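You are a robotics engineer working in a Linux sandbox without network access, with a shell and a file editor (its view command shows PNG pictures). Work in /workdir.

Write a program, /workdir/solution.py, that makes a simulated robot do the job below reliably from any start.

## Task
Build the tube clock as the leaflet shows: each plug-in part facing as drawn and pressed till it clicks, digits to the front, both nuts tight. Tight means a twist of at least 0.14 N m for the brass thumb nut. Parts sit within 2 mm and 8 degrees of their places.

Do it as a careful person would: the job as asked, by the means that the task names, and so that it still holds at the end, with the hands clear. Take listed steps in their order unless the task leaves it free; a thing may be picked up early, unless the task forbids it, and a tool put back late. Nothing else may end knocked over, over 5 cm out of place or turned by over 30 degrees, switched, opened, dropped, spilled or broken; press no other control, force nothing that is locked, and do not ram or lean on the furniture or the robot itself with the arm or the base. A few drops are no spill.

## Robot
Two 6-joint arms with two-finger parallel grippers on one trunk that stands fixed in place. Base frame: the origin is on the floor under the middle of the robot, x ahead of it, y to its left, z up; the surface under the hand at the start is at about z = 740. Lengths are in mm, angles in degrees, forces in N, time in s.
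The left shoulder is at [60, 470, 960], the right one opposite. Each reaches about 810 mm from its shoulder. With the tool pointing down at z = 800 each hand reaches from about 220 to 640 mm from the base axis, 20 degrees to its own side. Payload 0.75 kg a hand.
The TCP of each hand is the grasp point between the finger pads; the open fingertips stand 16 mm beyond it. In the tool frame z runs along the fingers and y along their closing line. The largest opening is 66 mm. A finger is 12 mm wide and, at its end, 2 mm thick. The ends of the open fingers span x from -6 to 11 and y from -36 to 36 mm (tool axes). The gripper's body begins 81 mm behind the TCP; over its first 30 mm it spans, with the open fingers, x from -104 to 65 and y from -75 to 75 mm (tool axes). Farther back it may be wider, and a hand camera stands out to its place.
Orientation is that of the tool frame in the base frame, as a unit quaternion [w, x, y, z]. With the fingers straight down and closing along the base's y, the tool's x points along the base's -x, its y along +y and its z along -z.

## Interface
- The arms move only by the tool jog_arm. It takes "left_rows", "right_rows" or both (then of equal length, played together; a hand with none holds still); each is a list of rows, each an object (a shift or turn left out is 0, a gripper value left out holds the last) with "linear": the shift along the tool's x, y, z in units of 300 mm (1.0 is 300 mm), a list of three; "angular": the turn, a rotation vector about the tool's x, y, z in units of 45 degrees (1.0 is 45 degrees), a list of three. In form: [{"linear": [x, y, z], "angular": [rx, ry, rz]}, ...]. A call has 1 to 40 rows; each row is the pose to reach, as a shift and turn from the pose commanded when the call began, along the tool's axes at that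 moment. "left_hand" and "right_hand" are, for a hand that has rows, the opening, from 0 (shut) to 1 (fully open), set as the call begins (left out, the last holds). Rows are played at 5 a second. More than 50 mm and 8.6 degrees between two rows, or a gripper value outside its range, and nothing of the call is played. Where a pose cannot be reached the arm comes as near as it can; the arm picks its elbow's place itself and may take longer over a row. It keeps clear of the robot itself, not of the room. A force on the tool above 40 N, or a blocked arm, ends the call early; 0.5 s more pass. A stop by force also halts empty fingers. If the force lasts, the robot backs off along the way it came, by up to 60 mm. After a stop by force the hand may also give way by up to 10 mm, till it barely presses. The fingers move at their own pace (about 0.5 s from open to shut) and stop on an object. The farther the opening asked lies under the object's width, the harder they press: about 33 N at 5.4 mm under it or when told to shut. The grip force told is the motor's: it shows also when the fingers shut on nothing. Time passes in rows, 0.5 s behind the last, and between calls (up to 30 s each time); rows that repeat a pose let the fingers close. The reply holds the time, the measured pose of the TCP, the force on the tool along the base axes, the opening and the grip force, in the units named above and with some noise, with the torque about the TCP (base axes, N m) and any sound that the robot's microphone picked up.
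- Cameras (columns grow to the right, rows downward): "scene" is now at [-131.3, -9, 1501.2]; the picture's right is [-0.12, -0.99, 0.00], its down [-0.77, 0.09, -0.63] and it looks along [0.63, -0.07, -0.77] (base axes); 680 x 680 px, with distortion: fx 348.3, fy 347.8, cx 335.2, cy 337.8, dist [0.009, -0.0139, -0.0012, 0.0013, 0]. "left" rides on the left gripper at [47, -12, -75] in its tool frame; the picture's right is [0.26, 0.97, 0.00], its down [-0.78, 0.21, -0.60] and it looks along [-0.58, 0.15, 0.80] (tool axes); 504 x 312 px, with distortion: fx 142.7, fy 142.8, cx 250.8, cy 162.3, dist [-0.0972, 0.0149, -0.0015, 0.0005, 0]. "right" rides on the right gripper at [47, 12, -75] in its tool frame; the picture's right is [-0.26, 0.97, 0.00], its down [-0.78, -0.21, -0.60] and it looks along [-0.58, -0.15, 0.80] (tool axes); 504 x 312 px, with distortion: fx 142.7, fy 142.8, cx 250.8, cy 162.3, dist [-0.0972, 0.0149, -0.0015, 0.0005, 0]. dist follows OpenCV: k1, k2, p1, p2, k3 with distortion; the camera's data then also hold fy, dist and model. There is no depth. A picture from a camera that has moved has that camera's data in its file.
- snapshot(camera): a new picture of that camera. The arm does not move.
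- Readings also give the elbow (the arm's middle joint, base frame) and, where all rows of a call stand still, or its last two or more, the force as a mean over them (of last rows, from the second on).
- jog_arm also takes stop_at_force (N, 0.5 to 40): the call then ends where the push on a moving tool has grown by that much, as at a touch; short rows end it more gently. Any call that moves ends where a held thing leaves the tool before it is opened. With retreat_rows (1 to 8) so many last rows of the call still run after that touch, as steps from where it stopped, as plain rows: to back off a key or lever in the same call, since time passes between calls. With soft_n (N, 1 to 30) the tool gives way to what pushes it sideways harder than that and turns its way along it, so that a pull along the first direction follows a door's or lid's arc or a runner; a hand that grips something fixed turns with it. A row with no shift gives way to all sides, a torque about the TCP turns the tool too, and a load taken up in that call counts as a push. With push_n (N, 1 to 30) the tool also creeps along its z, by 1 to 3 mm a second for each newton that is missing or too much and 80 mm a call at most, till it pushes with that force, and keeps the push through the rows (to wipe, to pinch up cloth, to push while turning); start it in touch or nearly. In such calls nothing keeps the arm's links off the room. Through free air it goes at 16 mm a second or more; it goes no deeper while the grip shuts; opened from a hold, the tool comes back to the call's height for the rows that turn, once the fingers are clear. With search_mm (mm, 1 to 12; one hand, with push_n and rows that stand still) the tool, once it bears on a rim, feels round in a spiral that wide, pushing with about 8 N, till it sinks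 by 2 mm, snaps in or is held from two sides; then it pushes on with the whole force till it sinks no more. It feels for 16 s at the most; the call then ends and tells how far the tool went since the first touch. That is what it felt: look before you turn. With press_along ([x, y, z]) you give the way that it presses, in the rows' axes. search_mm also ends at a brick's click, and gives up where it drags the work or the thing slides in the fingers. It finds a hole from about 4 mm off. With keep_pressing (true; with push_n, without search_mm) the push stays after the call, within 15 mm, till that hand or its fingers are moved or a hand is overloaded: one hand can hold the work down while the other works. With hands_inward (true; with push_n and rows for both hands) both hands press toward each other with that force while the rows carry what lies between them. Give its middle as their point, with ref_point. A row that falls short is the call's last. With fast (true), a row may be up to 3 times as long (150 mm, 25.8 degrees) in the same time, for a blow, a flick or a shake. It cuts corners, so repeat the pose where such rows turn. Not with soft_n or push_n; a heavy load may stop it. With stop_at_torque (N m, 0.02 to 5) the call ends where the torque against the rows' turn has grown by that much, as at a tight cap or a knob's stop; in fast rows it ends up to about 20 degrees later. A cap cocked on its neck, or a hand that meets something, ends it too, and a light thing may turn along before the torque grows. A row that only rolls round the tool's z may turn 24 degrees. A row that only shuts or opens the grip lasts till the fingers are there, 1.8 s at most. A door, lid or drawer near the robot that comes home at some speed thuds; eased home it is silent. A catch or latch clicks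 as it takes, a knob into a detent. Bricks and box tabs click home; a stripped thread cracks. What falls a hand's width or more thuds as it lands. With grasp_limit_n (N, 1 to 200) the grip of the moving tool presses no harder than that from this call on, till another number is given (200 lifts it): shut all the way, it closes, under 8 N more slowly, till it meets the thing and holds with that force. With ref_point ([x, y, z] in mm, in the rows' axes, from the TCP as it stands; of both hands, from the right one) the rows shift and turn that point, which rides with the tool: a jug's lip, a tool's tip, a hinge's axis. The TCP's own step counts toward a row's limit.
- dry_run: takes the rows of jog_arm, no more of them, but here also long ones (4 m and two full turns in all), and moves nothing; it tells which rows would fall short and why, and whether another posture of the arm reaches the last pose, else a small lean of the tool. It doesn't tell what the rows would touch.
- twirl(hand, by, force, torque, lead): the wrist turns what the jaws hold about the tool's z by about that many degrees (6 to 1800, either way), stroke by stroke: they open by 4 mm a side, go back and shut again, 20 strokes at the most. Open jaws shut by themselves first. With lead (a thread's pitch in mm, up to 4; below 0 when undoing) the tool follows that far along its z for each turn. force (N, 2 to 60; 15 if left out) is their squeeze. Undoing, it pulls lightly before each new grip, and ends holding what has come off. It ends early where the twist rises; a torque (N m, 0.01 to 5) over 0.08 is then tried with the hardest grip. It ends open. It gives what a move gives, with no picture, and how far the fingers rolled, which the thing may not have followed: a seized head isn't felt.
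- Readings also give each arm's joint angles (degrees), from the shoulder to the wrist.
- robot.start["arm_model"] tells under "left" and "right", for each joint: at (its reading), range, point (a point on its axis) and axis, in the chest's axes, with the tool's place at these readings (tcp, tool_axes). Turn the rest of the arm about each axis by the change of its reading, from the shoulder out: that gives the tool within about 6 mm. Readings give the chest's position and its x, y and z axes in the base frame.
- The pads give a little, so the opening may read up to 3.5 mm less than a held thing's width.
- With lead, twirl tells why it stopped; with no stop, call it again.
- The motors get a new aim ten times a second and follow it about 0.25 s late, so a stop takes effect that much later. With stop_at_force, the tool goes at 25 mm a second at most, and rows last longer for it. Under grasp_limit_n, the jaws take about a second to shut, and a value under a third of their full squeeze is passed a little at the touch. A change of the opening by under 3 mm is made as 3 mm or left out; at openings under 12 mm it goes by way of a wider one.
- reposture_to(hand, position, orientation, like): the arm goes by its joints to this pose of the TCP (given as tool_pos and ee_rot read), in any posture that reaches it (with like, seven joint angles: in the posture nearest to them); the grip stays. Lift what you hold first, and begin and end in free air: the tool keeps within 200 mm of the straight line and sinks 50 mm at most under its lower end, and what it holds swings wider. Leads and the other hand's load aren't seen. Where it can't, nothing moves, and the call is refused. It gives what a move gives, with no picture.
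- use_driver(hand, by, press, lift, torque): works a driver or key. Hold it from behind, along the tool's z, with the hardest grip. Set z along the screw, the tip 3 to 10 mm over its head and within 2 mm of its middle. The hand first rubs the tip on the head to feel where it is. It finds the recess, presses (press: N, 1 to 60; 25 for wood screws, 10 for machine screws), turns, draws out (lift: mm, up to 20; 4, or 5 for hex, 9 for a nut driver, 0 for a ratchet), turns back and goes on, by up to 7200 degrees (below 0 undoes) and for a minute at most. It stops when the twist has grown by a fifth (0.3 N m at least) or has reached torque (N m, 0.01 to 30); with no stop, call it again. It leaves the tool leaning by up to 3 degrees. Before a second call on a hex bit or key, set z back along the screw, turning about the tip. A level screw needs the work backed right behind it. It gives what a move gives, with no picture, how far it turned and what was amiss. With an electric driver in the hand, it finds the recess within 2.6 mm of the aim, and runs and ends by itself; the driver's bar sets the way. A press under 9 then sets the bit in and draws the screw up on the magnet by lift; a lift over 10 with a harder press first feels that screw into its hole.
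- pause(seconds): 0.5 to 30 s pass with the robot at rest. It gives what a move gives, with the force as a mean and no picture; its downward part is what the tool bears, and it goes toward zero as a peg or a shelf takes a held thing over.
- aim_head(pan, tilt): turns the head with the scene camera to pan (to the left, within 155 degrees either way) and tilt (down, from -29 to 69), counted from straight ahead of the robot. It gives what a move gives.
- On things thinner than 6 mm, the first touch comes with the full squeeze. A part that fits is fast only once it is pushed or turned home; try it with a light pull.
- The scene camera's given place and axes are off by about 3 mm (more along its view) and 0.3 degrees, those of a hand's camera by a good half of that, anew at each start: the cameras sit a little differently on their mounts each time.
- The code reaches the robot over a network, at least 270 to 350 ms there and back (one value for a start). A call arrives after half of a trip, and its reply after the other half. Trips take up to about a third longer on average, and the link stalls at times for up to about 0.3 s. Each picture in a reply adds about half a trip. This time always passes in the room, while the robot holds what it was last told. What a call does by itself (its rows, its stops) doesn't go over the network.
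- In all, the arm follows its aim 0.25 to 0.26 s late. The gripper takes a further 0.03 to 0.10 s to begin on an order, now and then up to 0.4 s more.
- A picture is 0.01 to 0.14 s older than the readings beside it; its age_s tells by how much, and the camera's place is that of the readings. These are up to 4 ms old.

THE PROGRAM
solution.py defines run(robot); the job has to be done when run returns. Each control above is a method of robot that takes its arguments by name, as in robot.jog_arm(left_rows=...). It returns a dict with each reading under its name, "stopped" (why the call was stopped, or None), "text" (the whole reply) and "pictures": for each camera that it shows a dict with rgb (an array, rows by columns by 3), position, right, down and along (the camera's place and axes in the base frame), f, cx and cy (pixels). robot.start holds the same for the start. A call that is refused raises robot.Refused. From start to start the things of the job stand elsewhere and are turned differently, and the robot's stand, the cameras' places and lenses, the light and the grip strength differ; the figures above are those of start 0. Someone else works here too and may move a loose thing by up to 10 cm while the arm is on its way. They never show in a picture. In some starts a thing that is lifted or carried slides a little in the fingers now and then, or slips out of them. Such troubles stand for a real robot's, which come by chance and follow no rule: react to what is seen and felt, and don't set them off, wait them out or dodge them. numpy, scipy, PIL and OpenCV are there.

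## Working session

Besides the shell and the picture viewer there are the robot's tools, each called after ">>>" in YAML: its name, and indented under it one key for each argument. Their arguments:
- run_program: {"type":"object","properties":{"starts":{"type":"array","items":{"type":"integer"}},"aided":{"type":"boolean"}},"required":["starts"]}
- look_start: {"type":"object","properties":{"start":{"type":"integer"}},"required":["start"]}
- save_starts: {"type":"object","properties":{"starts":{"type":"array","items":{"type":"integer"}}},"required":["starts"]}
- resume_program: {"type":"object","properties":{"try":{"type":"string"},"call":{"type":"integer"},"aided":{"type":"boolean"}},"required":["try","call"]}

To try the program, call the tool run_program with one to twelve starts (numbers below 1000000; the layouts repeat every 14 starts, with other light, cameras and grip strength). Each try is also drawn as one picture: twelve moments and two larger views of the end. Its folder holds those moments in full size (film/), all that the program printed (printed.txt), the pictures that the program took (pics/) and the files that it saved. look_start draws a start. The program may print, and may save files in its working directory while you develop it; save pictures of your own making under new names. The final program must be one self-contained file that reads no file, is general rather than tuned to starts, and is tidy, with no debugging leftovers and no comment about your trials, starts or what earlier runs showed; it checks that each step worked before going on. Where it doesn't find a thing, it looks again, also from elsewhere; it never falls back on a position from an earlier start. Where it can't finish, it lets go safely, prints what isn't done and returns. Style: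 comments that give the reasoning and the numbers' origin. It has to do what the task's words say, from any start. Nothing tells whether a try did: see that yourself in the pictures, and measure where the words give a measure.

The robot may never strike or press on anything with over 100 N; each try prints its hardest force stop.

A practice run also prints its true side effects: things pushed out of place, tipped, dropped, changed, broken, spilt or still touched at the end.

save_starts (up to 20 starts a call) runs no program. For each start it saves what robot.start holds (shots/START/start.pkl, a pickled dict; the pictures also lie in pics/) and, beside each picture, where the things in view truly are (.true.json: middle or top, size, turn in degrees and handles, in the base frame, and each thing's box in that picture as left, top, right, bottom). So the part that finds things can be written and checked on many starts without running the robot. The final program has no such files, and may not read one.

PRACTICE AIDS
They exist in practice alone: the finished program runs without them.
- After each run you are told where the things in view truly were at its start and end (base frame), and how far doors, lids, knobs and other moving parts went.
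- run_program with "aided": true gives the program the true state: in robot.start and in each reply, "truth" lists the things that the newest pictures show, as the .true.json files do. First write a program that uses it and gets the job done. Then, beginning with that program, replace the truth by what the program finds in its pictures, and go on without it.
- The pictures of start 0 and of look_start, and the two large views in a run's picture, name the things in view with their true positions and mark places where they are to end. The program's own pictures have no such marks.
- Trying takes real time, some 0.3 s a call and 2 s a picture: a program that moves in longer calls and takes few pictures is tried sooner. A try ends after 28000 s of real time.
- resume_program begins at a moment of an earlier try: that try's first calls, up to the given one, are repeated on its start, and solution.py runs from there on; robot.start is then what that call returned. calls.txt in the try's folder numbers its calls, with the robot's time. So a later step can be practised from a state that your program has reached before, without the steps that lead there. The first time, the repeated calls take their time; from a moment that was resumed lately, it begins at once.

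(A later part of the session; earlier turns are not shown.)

View /workdir/runs/041_start2/film.png

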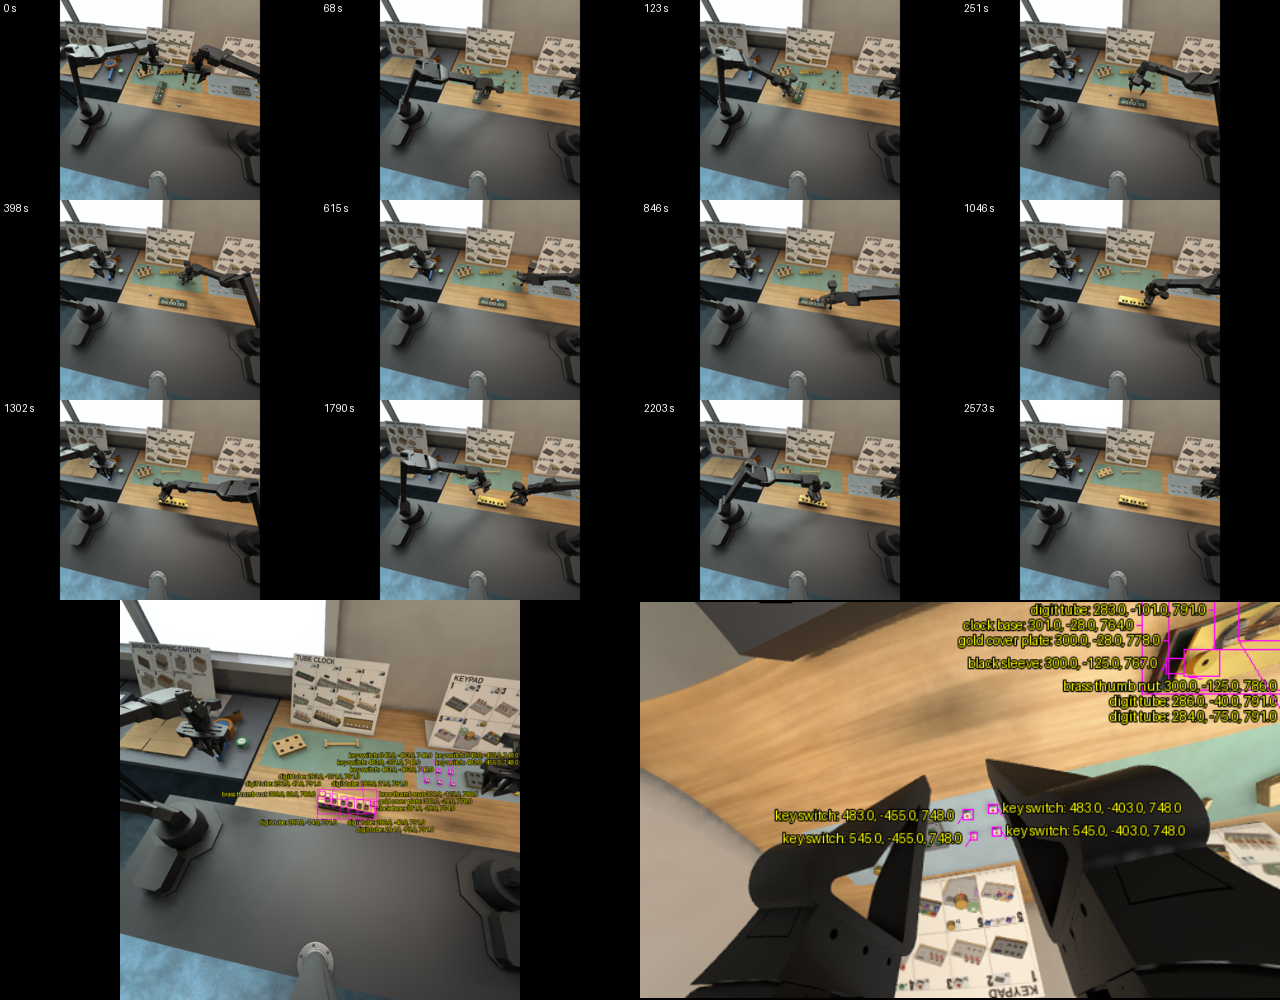

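```bash
cd /workdir && ls && wc -l src/*.py dev/*.py && cat dev/build.sh && cat src/10_geom.py src/20_vision.py
```

```text
dev
pics
runs
shots
solution.py
src
src_old_039
start0
v
    79 src/10_geom.py
   373 src/20_vision.py
   111 src/30_things.py
   156 src/40_look.py
   271 src/50_arm.py
    75 src/55_room.py
    52 src/60_calib.py
   173 src/70_bench.py
   105 src/75_plan.py
   300 src/80_looking.py
   234 src/82_handling.py
   270 src/85_steps.py
    21 src/90_run.py
     8 dev/b1.py
    18 dev/b2.py
    14 dev/b3.py
    34 dev/b4.py
    12 dev/ba1.py
    37 dev/ba2.py
    24 dev/ba3.py
    35 dev/ba4.py
    37 dev/basefit.py
    26 dev/basefit2.py
    12 dev/basefit3.py
    32 dev/basefit4.py
    47 dev/common.py
    19 dev/det.py
    17 dev/e1.py
    23 dev/e10.py
    19 dev/e11.py
    22 dev/e12.py
    16 dev/e13.py
    14 dev/e14.py
    23 dev/e15.py
    34 dev/e16.py
    19 dev/e17.py
    17 dev/e2.py
    13 dev/e3.py
    24 dev/e4.py
    35 dev/e5.py
    18 dev/e6.py
    39 dev/e7.py
    21 dev/e8.py
    16 dev/e9.py
    35 dev/fingers.py
    72 dev/fingers2.py
    50 dev/fingers3.py
   132 dev/g.py
    25 dev/gam.py
    18 dev/gam2.py
     9 dev/gr.py
    10 dev/gr2.py
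   119 dev/h.py
    17 dev/j1.py
    14 dev/j2.py
    14 dev/j3.py
    18 dev/j4.py
    22 dev/k1.py
    10 dev/kin1.py
    44 dev/kin2.py
    17 dev/kin3.py
    20 dev/l1.py
    14 dev/l2.py
    22 dev/lay.py
    59 dev/lib0.py
    25 dev/mv.py
    23 dev/mv2.py
    19 dev/mv3.py
    17 dev/mv4.py
    11 dev/ov.py
     7 dev/p1.py
    31 dev/parts.py
    13 dev/pl.py
    19 dev/pl2.py
    29 dev/pln.py
     8 dev/prof.py
    13 dev/q1.py
    23 dev/q2.py
     7 dev/q3.py
    10 dev/q4.py
     7 dev/q5.py
    14 dev/r1.py
    11 dev/r2.py
     7 dev/r3.py
     4 dev/r4.py
     5 dev/r5.py
    18 dev/s1.py
    25 dev/shape.py
    11 dev/show.py
    14 dev/sv.py
    20 dev/t1.py
    18 dev/t2.py
     9 dev/t3.py
    26 dev/tube.py
    29 dev/tube2.py
    30 dev/tube3.py
    27 dev/view.py
    20 dev/x.py
  4236 total
#!/bin/bash
cd /workdir; cat src/[0-9]*.py "$@" > solution.py
import cv2
import numpy as np
from scipy.ndimage import map_coordinates
from scipy.optimize import least_squares
from scipy.spatial.transform import Rotation


class Trouble(Exception):
    """A step went wrong in a way that another try may mend."""


# ----------------------------------------------------------------------------
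# Poses.  A pose is a 4 x 4 matrix; lengths are in mm, angles in degrees.
# ----------------------------------------------------------------------------

X, Y, Z = np.eye(3)


def turn(vector):
    """The 3 x 3 matrix of a rotation vector."""
    return cv2.Rodrigues(np.radians(np.asarray(vector, float)))[0]


def turn_of(matrix):
    """The rotation vector of a rotation matrix or a pose."""
    return Rotation.from_matrix(matrix[:3, :3]).as_rotvec(degrees=True)


def pose(place=(0, 0, 0), axes=None):
    out = np.eye(4)
    out[:3, 3] = place
    if axes is not None:
        out[:3, :3] = axes[:3, :3]
    return out


def level(x, y, z, yaw=0.0):
    """The pose of a thing that stands upright."""
    return pose((x, y, z), turn(Z * yaw))


def inv(frame):
    return pose(-frame[:3, :3].T @ frame[:3, 3], frame[:3, :3].T)


def carry(frame, points):
    """Points given in a frame, as seen from outside of it."""
    return np.asarray(points, float) @ frame[:3, :3].T + frame[:3, 3]


def shifted(frame, by):
    return pose(frame[:3, 3] + by, frame)


def nudged(frame, step):
    """A frame shifted by step[:3] and turned about its origin by step[3:]."""
    return pose(frame[:3, 3] + step[:3], turn(step[3:]) @ frame[:3, :3])


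def gap(frame, other):
    """The step that takes other to frame."""
    return np.r_[frame[:3, 3] - other[:3, 3], turn_of(frame[:3, :3] @ other[:3, :3].T)]


def yaw_of(frame):
    return np.degrees(np.arctan2(frame[1, 0] - frame[0, 1], frame[0, 0] + frame[1, 1]))


def tilt_of(frame):
    return np.degrees(np.arccos(np.clip(frame[2, 2], -1, 1)))


def wrap(angle, period=360.0):
    return (angle + period / 2) % period - period / 2


def norm(vector):
    return float(np.linalg.norm(vector))


# ----------------------------------------------------------------------------
# Seeing.  A thing is measured by drawing its model as the camera would see it
# and moving the model until drawing and picture agree.
# ----------------------------------------------------------------------------

# Four rays a pixel, on a turned grid so that edges fall in quarter-pixel steps.
SUB_PIXELS = np.array([(-1, -3), (3, -1), (1, 3), (-3, 1)]) / 8.0
FAR = np.float32(1e6)
SHEEN = 6


def blur(image, sigma):
    if sigma <= 0:
        return image
    return cv2.GaussianBlur(image, (0, 0), sigma, borderType=cv2.BORDER_REPLICATE).reshape(image.shape)


def grow(mask, pixels):
    disc = cv2.getStructuringElement(cv2.MORPH_ELLIPSE, (2 * pixels + 1, 2 * pixels + 1))
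    return cv2.dilate(mask.astype(np.uint8), disc) > 0


class Lens:
    """A camera's pixels and their rays, with OpenCV's distortion model."""

    def __init__(self, picture):
        self.height, self.width = picture["rgb"].shape[:2]
        self.focus = np.array([picture["f"], picture.get("fy", picture["f"])])
        self.middle = np.array([picture["cx"], picture["cy"]])
        self.dist = np.array(picture.get("dist", np.zeros(5)), float)
        grid = np.stack(np.meshgrid(np.arange(self.width), np.arange(self.height)), -1)
        rays = self.rays(grid)[..., :2]
        by_row, by_column = np.gradient(rays, axis=(0, 1))
        slope = np.stack([by_column, by_row], -1)
        self.flat = rays.astype(np.float32)
        self.sub = np.stack([rays + slope @ offset for offset in SUB_PIXELS]).astype(np.float32)
        self.stretch = np.linalg.inv(slope).astype(np.float32)
        self.blur = 0.8
        self.widest = 1.3 * np.linalg.norm(rays, axis=-1).max()

    def bend(self, flat):
        k1, k2, p1, p2, k3 = self.dist
        x, y = flat[..., 0], flat[..., 1]
        r2 = x * x + y * y
        scale = 1 + r2 * (k1 + r2 * (k2 + r2 * k3))
        return np.stack([x * scale + 2 * p1 * x * y + p2 * (r2 + 2 * x * x),
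                         y * scale + 2 * p2 * x * y + p1 * (r2 + 2 * y * y)], -1)

    def rays(self, pixels):
        wanted = (np.asarray(pixels, float) - self.middle) / self.focus
        flat = wanted.copy()
        for _ in range(25):
            flat -= 0.8 * (self.bend(flat) - wanted)
        return np.concatenate([flat, np.ones_like(flat[..., :1])], -1)

    def pixels(self, points):
        """Where points in the camera's frame fall; those behind it land outside the picture."""
        flat = points[..., :2] / np.maximum(points[..., 2:], 1e-3)
        flat = flat / np.maximum(np.linalg.norm(flat, axis=-1, keepdims=True) / self.widest, 1)
        return self.bend(flat) * self.focus + self.middle

    def window(self, points, margin):
        """The part of the picture that holds these points, as left, top, right, bottom."""
        at = self.pixels(points)
        size = (self.width, self.height)
        return (*np.clip(np.floor(at.min(0) - margin), 0, size).astype(int),
                *np.clip(np.ceil(at.max(0) + margin + 1), 0, size).astype(int))


class Solid:
    """An upright prism.  Its outline and its holes are (x, y, radius) or (x, y, half length, half width).

    top, side and inner name its paints; faces with the same name share one colour.
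    A lying one has y and z swapped.
    """

    def __init__(self, outline, low, high, top, side=None, holes=(), inner=None, lying=False):
        self.outline, self.low, self.high, self.holes = outline, low, high, holes
        self.order = [0, 2, 1] if lying else [0, 1, 2]
        self.top, self.side = top, side or top
        self.inner = inner or self.side
        x, y, a, b = *outline[:3], outline[-1]
        if len(outline) == 3:
            rim = [(1.083 * np.cos(t), 1.083 * np.sin(t)) for t in np.arange(8) * np.pi / 4]
        else:
            rim = [(i, j) for i in (-1, -0.5, 0, 0.5, 1) for j in (-1, 1)]
        self.corners = np.array([(x + a * i, y + b * j, z) for i, j in rim for z in (low, high)])[:, self.order]

    def moved(self, *by):
        x, y, z = np.take(by, self.order)

        def shift(shape):
            return (shape[0] + x, shape[1] + y) + tuple(shape[2:])
        return Solid(shift(self.outline), self.low + z, self.high + z, self.top, self.side,
                     [shift(hole) for hole in self.holes], self.inner, self.order[1] == 2)


def crossing(shape, eye, dx, dy):
    """Where rays enter and leave an upright outline, and whether they do so through its ends."""
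    ex, ey = np.float32(eye[0] - shape[0]), np.float32(eye[1] - shape[1])
    if len(shape) == 3:
        square = dx * dx + dy * dy
        middle = -(ex * dx + ey * dy) / square
        rest = np.float32(shape[2] ** 2) * square - (ex * dy - ey * dx) ** 2
        half = np.sqrt(np.maximum(rest, 0)) / square
        return np.where(rest > 0, middle - half, FAR), middle + half, False, False
    mid_x, mid_y = -ex / dx, -ey / dy
    half_x, half_y = np.float32(shape[2]) / np.abs(dx), np.float32(shape[3]) / np.abs(dy)
    in_x, in_y, out_x, out_y = mid_x - half_x, mid_y - half_y, mid_x + half_x, mid_y + half_y
    return np.maximum(in_x, in_y), np.minimum(out_x, out_y), in_x > in_y, out_x < out_y


def draw(solids, seen, lens, window):
    """Casts rays at solids whose pose in the camera's frame is seen.

    Gives each ray's face number (0: none) and depth, and the faces as (paint, kind).
    """
    left, top, right, bottom = window
    flat = lens.sub[:, top:bottom, left:right]
    axes = seen[:3, :3].astype(np.float32)
    rays = [flat[..., 0] * axes[0, k] + flat[..., 1] * axes[1, k] + axes[2, k] for k in range(3)]
    for ray in rays:
        ray[np.abs(ray) < 1e-6] = 1e-6
    depth = np.full(flat.shape[:3], FAR, np.float32)
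    label = np.zeros(flat.shape[:3], np.int32)
    faces = {None: 0}

    def face(paint, kind):
        return faces.setdefault((paint, kind), len(faces))

    def wall(paint, kind, ends):
        if ends is False:
            return face(paint, kind)
        return np.where(ends, face(paint, kind + " end"), face(paint, kind))

    for solid in solids:
        a, b, c, d = lens.window(carry(seen, solid.corners), 2)
        part = np.s_[:, max(b - top, 0):max(d - top, 0), max(a - left, 0):max(c - left, 0)]
        dx, dy, dz = (rays[k][part] for k in solid.order)
        eye = inv(seen)[solid.order, 3]
        if not dx.size:
            continue
        upper, lower = np.float32(solid.high - eye[2]) / dz, np.float32(solid.low - eye[2]) / dz
        lid, floor = np.minimum(upper, lower), np.maximum(upper, lower)
        enter, leave, ends, _ = crossing(solid.outline, eye, dx, dy)
        hit = np.maximum(lid, enter)
        what = np.where(lid >= enter, face(solid.top, "top"), wall(solid.side, "side", ends))
        for hole in solid.holes:
            enter, beyond, _, ends = crossing(hole, eye, dx, dy)
            inside = (enter < hit) & (hit < beyond)
            hit = np.where(inside, beyond, hit)
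            what = np.where(inside, wall(solid.inner, "inner", ends), what)
        nearer = (hit > 0) & (hit <= np.minimum(floor, leave)) & (hit < depth[part])
        np.copyto(depth[part], hit, where=nearer)
        np.copyto(label[part], what, where=nearer)
    return label, depth, list(faces)[1:]


def corners_of(solids):
    return np.concatenate([solid.corners for solid in solids])


def nominal(faces):
    """The faces' colours under even light; walls get a good half of what tops get."""
    return np.array([np.multiply(PAINTS[paint], 1.0 if kind == "top" else 0.55) for paint, kind in faces],
                    np.float32).reshape(-1, 3)


class Shot:
    """A picture, the pose of its camera and the pixels that show something else than the work."""

    def __init__(self, rgb, lens, camera, hidden=None):
        self.image = np.asarray(rgb, np.float32)
        self.lens, self.camera = lens, camera
        self.hidden = np.zeros(self.image.shape[:2], bool) if hidden is None else hidden
        self.kept = {}

    def pixels(self, points):
        return self.lens.pixels(carry(inv(self.camera), points))

    def on_level(self, pixels, height):
        """The points at that height that show in these pixels."""
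        rays = self.lens.rays(pixels) @ self.camera[:3, :3].T
        return self.camera[:3, 3] + rays * (height - self.camera[2, 3]) / rays[..., 2:]

    def cover(self, solids, frame, margin=2):
        """The pixels that solids at this pose would fill."""
        seen = inv(self.camera) @ frame
        left, top, right, bottom = window = self.lens.window(carry(seen, corners_of(solids)), 2)
        mask = np.zeros_like(self.hidden)
        mask[top:bottom, left:right] = draw(solids, seen, self.lens, window)[0].any(0)
        return grow(mask, margin)

    def without(self, mask):
        return Shot(self.image, self.lens, self.camera, self.hidden | mask)

    def usual_colour(self, window):
        left, top, right, bottom = window
        return np.median(self.image[top:bottom:2, left:right:2].reshape(-1, 3), 0)

    def detail(self, soft):
        """The picture without its slow changes, and the square of that."""
        if soft not in self.kept:
            free = (~self.hidden).astype(np.float32)
            image = Match.spread(self.image, free, soft + 0.1)
            image = (image - Match.spread(image, free, 4 + soft)) * free[..., None]
            self.kept[soft] = image, (image ** 2).sum(-1)
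        return self.kept[soft]

    def contrast(self, size, soft):
        """The free pixels, the table with things of that size wiped off it, what was wiped off, and their products."""
        width = 2 * int(1.6 * 2 ** np.ceil(np.log2(max(size, 8)))) + 1
        if (width, soft) not in self.kept:
            free = (~self.hidden).astype(np.float32)
            filled = np.where(self.hidden[..., None], Match.spread(self.image, free, width / 6, True), self.image)
            ground = cv2.medianBlur(np.clip(filled, 0, 255).astype(np.uint8), width) * free[..., None]
            rest = Match.spread(self.image, free, soft) * free[..., None] - ground
            self.kept[width, soft] = free, ground, rest, [(a * b).sum(-1) for a, b in (
                (rest, rest), (rest, ground), (ground, ground))]
        return self.kept[width, soft]


class Match:
    """A model at one pose, laid over a picture that is softened by soft pixels."""

    def __init__(self, shot, solids, frame, soft=0.0, window=None, stiff=3.0):
        self.frame, self.shot = frame, shot
        self.seen = inv(shot.camera) @ frame
        self.window = window or shot.lens.window(carry(self.seen, corners_of(solids)), 5 + 2.5 * soft)
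        left, top, right, bottom = self.window
        self.part = np.s_[top:bottom, left:right]
        self.score = self.shown = self.area = 0.0
        if min(right - left, bottom - top) < 6:
            return
        label, self.depth, self.faces = draw(solids, self.seen, shot.lens, self.window)
        size, count = label.shape[1:], len(self.faces) + 1
        slots = np.arange(size[0] * size[1]).reshape(size) * count
        shares = np.bincount((slots + label).ravel(), minlength=slots.size * count).astype(np.float32)
        self.sigma = float(np.hypot(shot.lens.blur, soft))
        self.shares = shares = blur(shares.reshape(*size, count) / len(SUB_PIXELS), self.sigma)
        free = (~shot.hidden[self.part]).astype(np.float32)
        self.body = 1 - shares[..., 0]
        self.area = float((self.body * free).sum())
        if self.area < 8:
            return
        self.shown = self.area / float(self.body.sum())
        self.image = self.spread(shot.image[self.part], free, soft)
        # What lies behind the thing is taken to go on from around it.
        around = free * (self.body < 0.04)
        self.ground = self.spread(self.image, around, 1.5 + soft, always=True)
        self.weight = free * (blur(self.body, 1.0 + 0.5 * soft) > 0.02)
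        self.paint(stiff)

    @staticmethod
    def spread(image, known, sigma, always=False):
        """A blur that draws on the known pixels alone; with always it fills the whole window."""
        if sigma <= 0:
            return image
        stack = np.dstack([image * known[..., None], known])
        sums = blur(stack, sigma)
        if always:
            sums += 0.01 * blur(stack, 2.5 * sigma) + 1e-4 * stack.mean((0, 1))
        return sums[..., :3] / np.maximum(sums[..., 3:], 1e-9)

    def paint(self, stiff):
        """Light differs from face to face, so each gets the colour that fits best; stiff pixels' worth
        of its nominal colour keeps the small ones sensible."""
        used = self.weight > 0
        shares = self.shares[used][:, 1:]
        rest = (self.image - self.shares[..., :1] * self.ground)[used]
        expected = nominal(self.faces)
        plain = shares @ expected
        self.gain = (plain * rest).sum() / max((plain * plain).sum(), 1e-6)
        self.colours = np.linalg.solve(shares.T @ shares + stiff * np.eye(len(expected)),
                                       shares.T @ rest + stiff * self.gain * expected).astype(np.float32)
        self.own = self.shares[..., 1:] @ self.colours
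        # Sheen and shadow change the colours slowly across a face.
        lit = (self.image - self.shares[..., :1] * self.ground) * self.own * self.weight[..., None]
        sums = blur(np.dstack([lit, self.own ** 2 * self.weight[..., None]]), SHEEN * self.sigma)
        self.own *= (sums[..., :3] + 20) / (sums[..., 3:] + 20)
        self.drawn = self.own + self.shares[..., :1] * self.ground
        self.error = self.edges(self.image - self.drawn)
        # The score is the share of the picture's edges that the drawing explains.
        left_over = (self.error ** 2).sum(-1)[used].sum()
        self.score = 1 - float(left_over / max((self.edges(self.image) ** 2).sum(-1)[used].sum(), 1e-6))

    def edges(self, image):
        """Takes out slow changes, such as shadows and sheen."""
        known = self.weight[..., None]
        sigma = 2.5 * self.sigma
        return (image - blur(image * known, sigma) / np.maximum(blur(known, sigma), 1e-4)) * known

    def equations(self):
        """The normal equations for a step of the pose (mm and degrees, in the camera's outer frame)."""
        lens, camera = self.shot.lens, self.shot.camera
        reach = int(2 * self.sigma + 1.5)
        depth = self.depth.min(0)
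        nearby = cv2.erode(depth, np.ones((2 * reach + 1, 2 * reach + 1), np.uint8))
        depth = np.where(depth < FAR, cv2.erode(depth, np.ones((3, 3), np.uint8)), nearby)
        used = (self.weight > 0) & (depth < FAR)
        slopes = []
        for axis in (1, 0):
            slope = np.gradient(self.own, axis=axis) - self.ground * np.gradient(self.body, axis=axis)[..., None]
            slopes.append(self.edges(slope)[used])
        flat, depth = lens.flat[self.part][used], depth[used]
        across = np.zeros((len(flat), 2, 3), np.float32)
        across[:, 0, 0] = across[:, 1, 1] = 1
        across[:, :, 2] = -flat
        per_mm = (lens.stretch[self.part][used] @ across / depth[:, None, None]) @ camera[:3, :3].T
        arms = carry(camera, np.c_[flat, np.ones(len(flat))] * depth[:, None]) - self.frame[:3, 3]
        flow = np.concatenate([per_mm, np.radians(np.cross(arms[:, None], per_mm))], -1)
        rows = -np.stack(slopes, -1) @ flow
        error = self.error[used]
        # Errors well above the usual ones come from things that the model lacks, and count less.
        size = blur((self.error ** 2).sum(-1), 1.0)[used] / 3
        usual = max(float(np.median(size)), 2.0)
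        weight = 1 / (usual + 0.25 * size) / (4 * np.pi * self.sigma ** 2)
        weighted = (rows * weight[:, None, None]).reshape(-1, 6)
        return weighted.T @ rows.reshape(-1, 6), weighted.T @ error.ravel()


def score_of(match):
    return match.score


def first_of(entry):
    return entry[0]


def model_error(solids, frame, camera):
    """The covariance that a pose has at the least, as a model's edges are only right to some 0.3 mm.

    That much of its size goes into its distance and its turn in the picture, and more into its slant.
    """
    corners = carry(frame, corners_of(solids))
    middle = (corners.min(0) + corners.max(0)) / 2
    share = 0.3 / np.sqrt(((corners - middle) ** 2).sum(1).mean())
    sight = middle - camera[:3, 3]
    along = sight / norm(sight)
    across = np.linalg.svd(along[None])[2][1:]
    modes = [np.r_[sight, 0, 0, 0]] + [np.r_[np.cross(axis, frame[:3, 3] - middle), np.degrees(axis)]
                                       for axis in (along, *2 * across)]
    return share ** 2 * np.transpose(modes) @ np.array(modes)


def fit(shot, solids, frame, doubt, softs=(2.0, 0.7, 0.0), prior=None, rounds=4, judged=1.2):
    """Moves solids from frame to where the picture shows them.

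    doubt tells by how many mm and degrees the prior pose may be off.  The answer is a Match with the
    pose's information matrix as sure.  It is scored in a picture so soft that lettering does not count.
    """
    prior = frame if prior is None else prior
    pull = np.diag(1 / np.square(np.asarray(doubt, float)))
    sure, floor = pull, model_error(solids, frame, shot.camera)
    for soft in softs:
        for _ in range(rounds):
            # Far from the answer, free colours would soak up the misfit that has to move the model.
            match = Match(shot, solids, frame, soft, stiff=3 + 100 * soft ** 2)
            if not match.shown:
                break
            information, urge = match.equations()
            trust = np.linalg.inv(np.eye(6) + information @ floor)
            sure = pull + trust @ information
            step = np.linalg.solve(sure, trust @ urge - pull @ gap(frame, prior))
            before = shot.pixels(carry(frame, solids[0].corners))
            moved = np.median(np.linalg.norm(shot.pixels(carry(nudged(frame, step), solids[0].corners)) - before, axis=-1))
            frame = nudged(frame, step * min(1, (1.5 + 1.5 * soft) / max(moved, 1e-6)))
            if moved < 0.06 + 0.1 * soft:
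                break
    match = Match(shot, solids, frame, judged)
    match.sure = sure
    return match
```

```bash
cd /workdir && cat src/30_things.py src/40_look.py
```

```text
PAINTS = {
    "walnut": (105, 72, 55), "board": (58, 82, 62), "ring": (235, 230, 220), "ring wall": (150, 160, 150),
    "black": (38, 38, 40), "red": (165, 55, 45), "blue": (50, 80, 165), "yellow": (235, 200, 50),
    "silver": (205, 205, 205), "brass": (185, 145, 50), "gold": (205, 165, 70), "pads": (85, 100, 62),
    "hole": (15, 15, 15), "beech": (215, 180, 130), "navy": (30, 35, 80), "white": (235, 235, 235),
    "lead": (220, 215, 205), "legs": (110, 110, 110), "print": (90, 90, 90), "grey": (60, 60, 62),
    "walnut rim": (105, 72, 55), "orange": (190, 105, 50), "mica": (200, 190, 175),
    "stripe": (230, 220, 200), "screen": (50, 48, 52), "disc": (130, 125, 115), "copper": (190, 105, 55),
    "glass": (150, 125, 95), "shade": (45, 38, 28), "bore": (120, 90, 55),
}

FINGER = [np.array(points, float) for points in (
    [(0, 0, 17), (9, 0.4, 18), (9.1, 2.5, 16), (16.4, 18, -20), (13, 3, -26), (22, 25, -44),
     (20, 5.5, -69), (-25, 35, -55), (-28, 8.5, -71)],
    [(20, 11.5, -33), (24, 8, -42), (22, 9, -56), (14, 33, -33), (26, 33, -44), (22.5, 28, -56),
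     (-20, 10, -60), (-18, 34, -71)],
    [(-2, 30, -52), (17, 29, -52), (14, 12, -85), (14, 34, -87), (-30, 12, -85), (-30, 45, -85),
     (-27, 10, -55)])]
FINGER_EDGES = [(np.array([(-3.2, 0.84, 10), (-14.0, 3.78, -20)]), (-1, 0)),
                (np.array([(9.94, 4.24, 12), (13.97, 12.92, -8)]), (0, -1))]


TABLE = 740.0
BOARD, SOCKET_RIM, RING_TOP, STUD_TOP = 16.7, 20.2, 24.0, 52.2
RING_Y, ROW_Y, STUD_X, STUD_Y = -14.0, 17.05, 98.0, 4.0
RINGS = (-74.0, -48.0, -13.0, 13.0, 48.0, 74.0)


def base_model():
    solids = [Solid((0, 0, 109.5, 34.55), 1.9, 13.8, "walnut rim", "walnut"),
              Solid((0, 0, 108.6, 33.65), 13.8, 14.4, "walnut", "walnut rim"), Solid((0, 0, 105, 30.8), 14.4, BOARD, "board")]
    for x in RINGS:
        at = (x, RING_Y)
        solids += [Solid((*at, 11.95), RING_TOP - 0.3, RING_TOP, "ring", holes=[(*at, 10.1)]),
                   Solid((*at, 11.95), BOARD, RING_TOP - 0.3, "ring", "ring wall", [(*at, 10.1)], "ring"),
                   Solid((*at, 10.2), BOARD, 22.5, "lead", "ring wall", [(*at, 8.5)]),
                   Solid((*at, 5.8), BOARD, BOARD + 0.1, "pads", holes=[(*at, 4.2)])]
    for x, inside, paint in ((-55, (18.65, 8.45), "black"), (-2, (15.7, 9.65), "red"),
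                             (40, (10.7, 9.65), "blue"), (70, (6.75,), "black")):
        solids.append(Solid((x, ROW_Y, *np.add(inside, 1.6)), BOARD, SOCKET_RIM, paint, holes=[(x, ROW_Y, *inside)]))
    solids += [Solid(mark, BOARD, BOARD + 0.1, paint) for mark, paint in (
        ((-69, ROW_Y, 2.8), "white"), ((-8.9, ROW_Y, 6.2, 6.2), "yellow"), ((37.6, ROW_Y, 6.2), "silver"))]
    for side in (1, -1):
        stud = (side * STUD_X, STUD_Y, 2.1)
        solids += [Solid(stud, BOARD, 43, "brass"), Solid(stud, 43, STUD_TOP, "gold")]
    return solids


BASE = base_model()
CHIP = [Solid((0, 0, 18, 6.7), 1.7, 7.9, "black"), Solid((0, 0, 18, 7.85), 0.2, 5.2, "legs", holes=[(0, 0, 30, 6.65)]),
        Solid((-14.8, 0, 2.55), 7.9, 8, "white"), Solid((3.15, 0, 11.9, 2.3), 7.9, 8, "print")]
RED = [Solid((0, 0, 15, 9), 0, 5, "black"), Solid((0, 0, 15, 9), 5, 6.9, "red"),
       Solid((-7.25, 0, 6.3, 6.45), 6.9, 14.6, "yellow"), Solid((8.1, 0, 4.4), 6.9, 15.7, "navy"),
       Solid((8.1, 0, 3.85), 15.7, 15.8, "silver")]
BLUE = [Solid((0, 0, 10, 9), 0, 5.2, "black"), Solid((0, 0, 10, 9), 5.2, 7, "blue"),
        Solid((-2.55, 0, 6.3), 7, 10.9, "silver"), Solid((7.4, 0, 1.85, 4.8), 7, 9.3, "grey")]
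BUZZER = [Solid((0, 0, 6), 0, 11.9, "black"), Solid((0, 0, 5.5), 11.9, 12, "white")]
SLEEVE = [Solid((0, 0, 7), 0, 19, "grey", "black", [(0, 0, 3.1)], "hole"), Solid((0, 0, 3.2), 0, 3, "hole")]
NUT = [Solid((0, 0, 10.4), 0.4, 12.3, "brass"), Solid((0, 0, 2.6), 12.3, 12.4, "hole")]
PLATE = [Solid((0, 0, 108, 29), 0, 2.8, "gold", holes=[(x, RING_Y, 10.5) for x in RINGS]
               + [(side * STUD_X, STUD_Y, 2.55) for side in (1, -1)])]
RESTING_PLATE = PLATE + [Solid((0, 0, 104, 26), -1, -0.1, "shade")] + [
    Solid((side * 74, RING_Y, 6, 12), -1, 0, "beech") for side in (1, -1)]

TUBE = [Solid((0, 0, 8.9), 11, 19.1, "glass", "black"), Solid((0, -8.9, 1.35, 0.2), 11, 18.7, "stripe"),
        Solid((0, 0, 7.7), 23.5, 24.1, "disc"), Solid((0, 2.4, 6.35, 0.4), 25.7, 53.4, "screen"),
        Solid((0, 33.8, 5.05), -2.3, -1.5, "copper", holes=[(0, 33.8, 4.55)], lying=True),
        Solid((0, 44.5, 4.0), -2.3, -1.5, "copper", holes=[(0, 44.5, 3.5)], lying=True),
        Solid((0, 0, 7.6), 54.2, 54.8, "mica")]
LOOSE_TUBE = [Solid((0, 0, 8.9), 0, 11, "black")] + TUBE
GLASS = Solid((0, 0, 9.5), 20, 66, "glass")
TABLE_GREY = 145.0
HOLES = [(x, y) for y in (-26, 26) for x in (-46, 0, 46)]
RACK_FLOOR, RACK_TOP = 5.0, 16.0
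RACK = [Solid((0, 0, 68, 46), RACK_FLOOR, RACK_TOP, "beech", holes=[(x, y, 9.5) for x, y in HOLES], inner="bore"),
        Solid((0, 0, 68, 46), 0, RACK_FLOOR, "bore", "beech")]
TUBE_SKETCH = [TUBE[0], Solid((0, 0, 5), 24, 54, "screen"), TUBE[-1]]
FULL_RACK = RACK + [solid.moved(x, y, RACK_FLOOR) for x, y in HOLES for solid in TUBE_SKETCH]


class Kind:
    """A kind of thing.  size is (half length, half width, height) or (radius, height); it is sought at
    turns step apart, looks the same after period, and lies rest above the table."""

    def __init__(self, name, solids, size, step=360, period=360, rest=0.0, sketch=None):
        self.name, self.solids, self.size, self.rest = name, solids, size, rest
        self.turns, self.sketch = np.arange(0, period, step), sketch or solids
        self.large, self.round = size[0] > 30, step == 360
        # The points of its foot that must meet their places, and the model of what shows of it in a hand or rack.
        self.feet = np.array([(side * STUD_X, STUD_Y, 0) for side in (1, -1)] if self.large else [(0, 0, 0)])
        self.visible = TUBE if name == "tube" else solids


KINDS = {kind.name: kind for kind in (
    Kind("base", BASE, (110, 35, 17), 6, sketch=BASE[:3] + BASE[3:27:4] + BASE[31:34]),
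    Kind("rack", FULL_RACK, (68, 46, 17), 10, 180), Kind("plate", PLATE, (108, 29, 3), 6, rest=12.0, sketch=RESTING_PLATE),
    Kind("chip", CHIP, (18, 8, 8), 18), Kind("red module", RED, (15, 9, 16), 20),
    Kind("blue module", BLUE, (10, 9, 11), 30), Kind("buzzer", BUZZER, (6, 12)), Kind("sleeve", SLEEVE, (7, 19)),
    Kind("nut", NUT, (10.5, 13)), Kind("tube", LOOSE_TUBE, (9.5, 67), 15))}

# Heights above the table of a seated part's foot, of the sockets' rims and of the studs' tops, as felt.
SEATED, RIM, STUD = 18.0, 21.0, 49.0
PLATE_SEAT, PLATE_TOP, NUT_SEAT, NUT_LOOSE = 36.5, 39.5, 39.6, 44.3
# The leaflet's steps in their order: what goes on, and its places on the base.
STEPS = [("chip", [(-55, ROW_Y, SEATED)]), ("red module", [(-2, ROW_Y, SEATED)]),
         ("blue module", [(40, ROW_Y, SEATED)]), ("buzzer", [(70, ROW_Y, SEATED)]),
         ("sleeve", [(side * STUD_X, STUD_Y, SEATED) for side in (-1, 1)]), ("plate", [(0, -0.4, PLATE_SEAT)]),
         ("nut", [(side * STUD_X, STUD_Y, NUT_SEAT) for side in (-1, 1)]),
         ("tube", [(x, RING_Y, SEATED) for x in RINGS])]
PLUGS = [name for name, _ in STEPS[:4]]

def finger_points(points, opening, sign):
    return (points + (0, opening / 2, 0)) * (1, sign, 1)


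def finger_mask(lens, mount, opening):
    """The pixels of a hand's picture that its own fingers and body fill."""
    mask = np.zeros((lens.height, lens.width), np.uint8)
    steps = np.linspace(0, 1, 6, endpoint=False)[:, None]
    for piece in FINGER:
        for sign in (1, -1):
            points = carry(inv(mount), finger_points(piece, opening, sign))
            points[:, 2] = np.maximum(points[:, 2], 2)
            flat = (points[:, :2] / points[:, 2:]).astype(np.float32)
            hull = points[cv2.convexHull(flat, returnPoints=False)[:, 0]][:, None]
            rim = (hull * (1 - steps) + np.roll(hull, -1, 0) * steps).reshape(-1, 3)
            cv2.fillPoly(mask, [np.round(lens.pixels(rim) * 8).astype(np.int32)], 1, shift=3)
    mask[int(0.86 * lens.height):] = 1
    return grow(mask, 2)


def stencil(shot, solids, frame, soft):
    """The model as this picture would show it under even light: its window, its cover and its colours."""
    seen = inv(shot.camera) @ frame
    left, top, right, bottom = window = shot.lens.window(carry(seen, corners_of(solids)), 5)
    if min(right - left, bottom - top) < 6:
        return window, np.zeros((1, 1), np.float32), None
    label, _, faces = draw(solids, seen, shot.lens, window)
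    colours = np.vstack([np.zeros((1, 3), np.float32), nominal(faces)])[label].mean(0)
    return window, (label > 0).mean(0, dtype=np.float32), blur(colours, np.hypot(soft, shot.lens.blur))


def sums(image, window, reach, weights):
    """The sum of the picture times the weights, for each shift of the window by up to reach rows and columns."""
    rows, columns = np.broadcast_to(np.ceil(reach).astype(int), 2)
    left, top, right, bottom = np.add(window, (-columns, -rows, columns, rows))
    height, width = image.shape[:2]
    part = cv2.copyMakeBorder(image[max(top, 0):bottom, max(left, 0):right], max(-top, 0), max(bottom - height, 0),
                              max(-left, 0), max(right - width, 0), cv2.BORDER_CONSTANT)
    return cv2.matchTemplate(part, weights.astype(np.float32), cv2.TM_CCORR)


def best_shift(shot, frame, window, body, scores):
    """The best score, and the pose moved on its own level to where that was."""
    row, column = np.subtract(np.unravel_index(scores.argmax(), scores.shape), np.floor_divide(scores.shape, 2))
    rows, columns = np.nonzero(body)
    middle = np.array([window[0] + columns.mean(), window[1] + rows.mean()])
    before, after = shot.on_level([middle, middle + (column, row)], frame[2, 3] + 8)
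    return float(scores.max()), shifted(frame, after - before)


def slide(shot, solids, frame, reach, soft=1.0):
    """Finds a large thing by the pattern within its outline, up to reach pixels from frame."""
    window, body, colours = stencil(shot, solids, frame, soft)
    if body.sum() < 8:
        return 0.0, frame
    drawn = colours + (1 - blur(body, np.hypot(soft, shot.lens.blur)))[..., None] * shot.usual_colour(window)
    drawn = (drawn - Match.spread(drawn, body, 4 + soft)) * body[..., None]
    image, energy = shot.detail(soft)
    scale = np.sqrt((sums(energy, window, reach, body) + 20 * body.sum()) * (drawn ** 2).sum() + 1e-6)
    return best_shift(shot, frame, window, body, sums(image, window, reach, drawn) / scale)


def spot(shot, solids, frame, reach, soft=0.6):
    """Finds a small thing by how it stands out from the table, up to reach pixels from frame.

    The score is the share of the contrast there that the model explains in its own colours.
    """
    window, body, colours = stencil(shot, solids, frame, soft)
    if body.sum() < 4:
        return 0.0, frame
    body = blur(body, np.hypot(soft, shot.lens.blur))
    near = np.minimum(8 * blur(body, 2.0), 1)
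    free, ground, contrast, products = shot.contrast(np.sqrt(body.sum()), soft)

    def total(image, weights):
        return sums(image, window, reach, weights)

    # With the picture as ground * (1 - body) + gain * colours, all terms of the squared error are sums.
    energy = total(products[0], near)
    bare = energy + 2 * total(products[1], body) + total(products[2], body ** 2)
    overlap = total(contrast, colours) + total(ground, colours * body[..., None])
    own = total(free, (colours ** 2).sum(-1)) + 1e-3
    light = total(ground, np.dstack([near / 3] * 3)) / (total(free, near) + 1e-3) / TABLE_GREY
    gain = np.clip(overlap / own, 0.7 * light, 1.4 * light)
    error = bare - 2 * gain * overlap + gain ** 2 * own
    return best_shift(shot, frame, window, body > 0.1, (energy - error) / (energy + 40 * near.sum()))


def from_above(shot, middle, span, grain):
    """A part of the table as a camera in the same place would show it looking straight down, grain mm to the pixel."""
    eye, corner = shot.camera[:3, 3], middle[:2] + span
    size = np.ceil(2 * np.asarray(span) / grain).astype(int)
    lens = Lens({"rgb": np.empty(size), "f": (eye[2] - TABLE) / grain,
                 "cx": (corner[1] - eye[1]) / grain, "cy": (corner[0] - eye[0]) / grain})
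    camera = pose(eye, np.array([-Y, -X, -Z]).T)
    at = shot.pixels(carry(camera, np.dstack([lens.flat, np.ones(size)]))).astype(np.float32)
    hidden = cv2.remap(shot.hidden.astype(np.uint8), at, None, cv2.INTER_NEAREST, borderValue=1) > 0
    return Shot(cv2.remap(blur(shot.image, 0.7), at, None, cv2.INTER_LINEAR), lens, camera, hidden)


def specks(shot, middle, span, count=45):
    """Places on the table within span of middle where something small stands out, the plainest first."""
    size = 18 * shot.lens.focus[0] / norm(middle - shot.camera[:3, 3])
    strength = blur(np.linalg.norm(shot.contrast(size, 0.6)[2], axis=-1), size / 4)
    rows, columns = np.nonzero((strength == cv2.dilate(strength, np.ones((5, 5)))) & (strength > 7))
    order = np.argsort(-strength[rows, columns])
    places = shot.on_level(np.c_[columns, rows][order], TABLE + 6) - Z * 6
    ahead = carry(inv(shot.camera), places)[:, 2] > 0
    return places[ahead & (np.abs(places - middle)[:, :2] < span).all(1)][:count]


def search(shot, kind, middle, span, count=4, sketch=None):
    """The likeliest poses of a kind of thing within span (x and y) of middle, at any turn, as (score, pose)."""
    found, sketch = [], sketch or kind.sketch
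    if kind.large:
        # Tall things lean away from the camera, so the model is drawn anew for each 320 mm of the table's width.
        above = from_above(shot, middle, np.add(span, 120), 3.5)
        strips = int(span[1] / 160) + 1
        for y in middle[1] + span[1] * ((2 * np.arange(strips) + 1) / strips - 1):
            reach = np.array([span[0], span[1] / strips]) / 3.5
            found += [slide(above, sketch, level(middle[0], y, TABLE + kind.rest, yaw), reach) for yaw in kind.turns]
    else:
        for place in specks(shot, middle, span):
            reach = 10 * shot.lens.focus[0] / norm(place - shot.camera[:3, 3])
            found += [spot(shot, sketch, level(*place, yaw), reach) for yaw in kind.turns]
    best = []
    for score, frame in sorted(found, key=lambda entry: -entry[0]):
        if len(best) < count and all(norm(frame[:2, 3] - other[:2, 3]) > max(14, kind.size[-2])
                                     or (kind.large and frame[:2, 0] @ other[:2, 0] < 0) for _, other in best):
            best.append((score, frame))
    return best


def find_mount(lens, grey, mount):
    """Shifts a camera's mount until the open fingers' straight edges fall where the picture shows them."""
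    grey, given = blur(grey, 0.7), mount
    for reach in (7, 4, 2.5):
        steps, rows, misses = np.arange(-reach, reach, 0.1), [np.eye(3) * 0.2], [0.2 * gap(given, mount)[:3]]
        for (tip, root), outside in FINGER_EDGES:
            for sign in (1, -1):
                points = finger_points(np.linspace(tip, root, 14), WIDEST, sign)
                at, *others = (lens.pixels(carry(inv(shifted(mount, by)), points)) for by in (0 * X, X, Y, Z))
                across = (at[-1] - at[0])[::-1] * (1, -1) / norm(at[-1] - at[0])
                across *= np.sign(across @ (np.multiply(outside, (sign, 1))))
                spots = at[:, None] + steps[:, None] * across
                beyond, before = (map_coordinates(grey, (spots + k * across).T[::-1]).T for k in (0.7, -0.7))
                rise = beyond - before
                found = (rise.max(1) > 8) & (rise.argmax(1) % (len(steps) - 1) > 0)
                if found.sum() > 5:
                    for half in np.array_split(np.flatnonzero(found), 2):
                        rows.append([[(other - at)[half].mean(0) @ across for other in others]])
                        misses.append([np.median(steps[rise.argmax(1)[half]])])
        mount = shifted(mount, np.linalg.lstsq(np.vstack(rows), np.concatenate(misses), rcond=None)[0])
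    return mount
```

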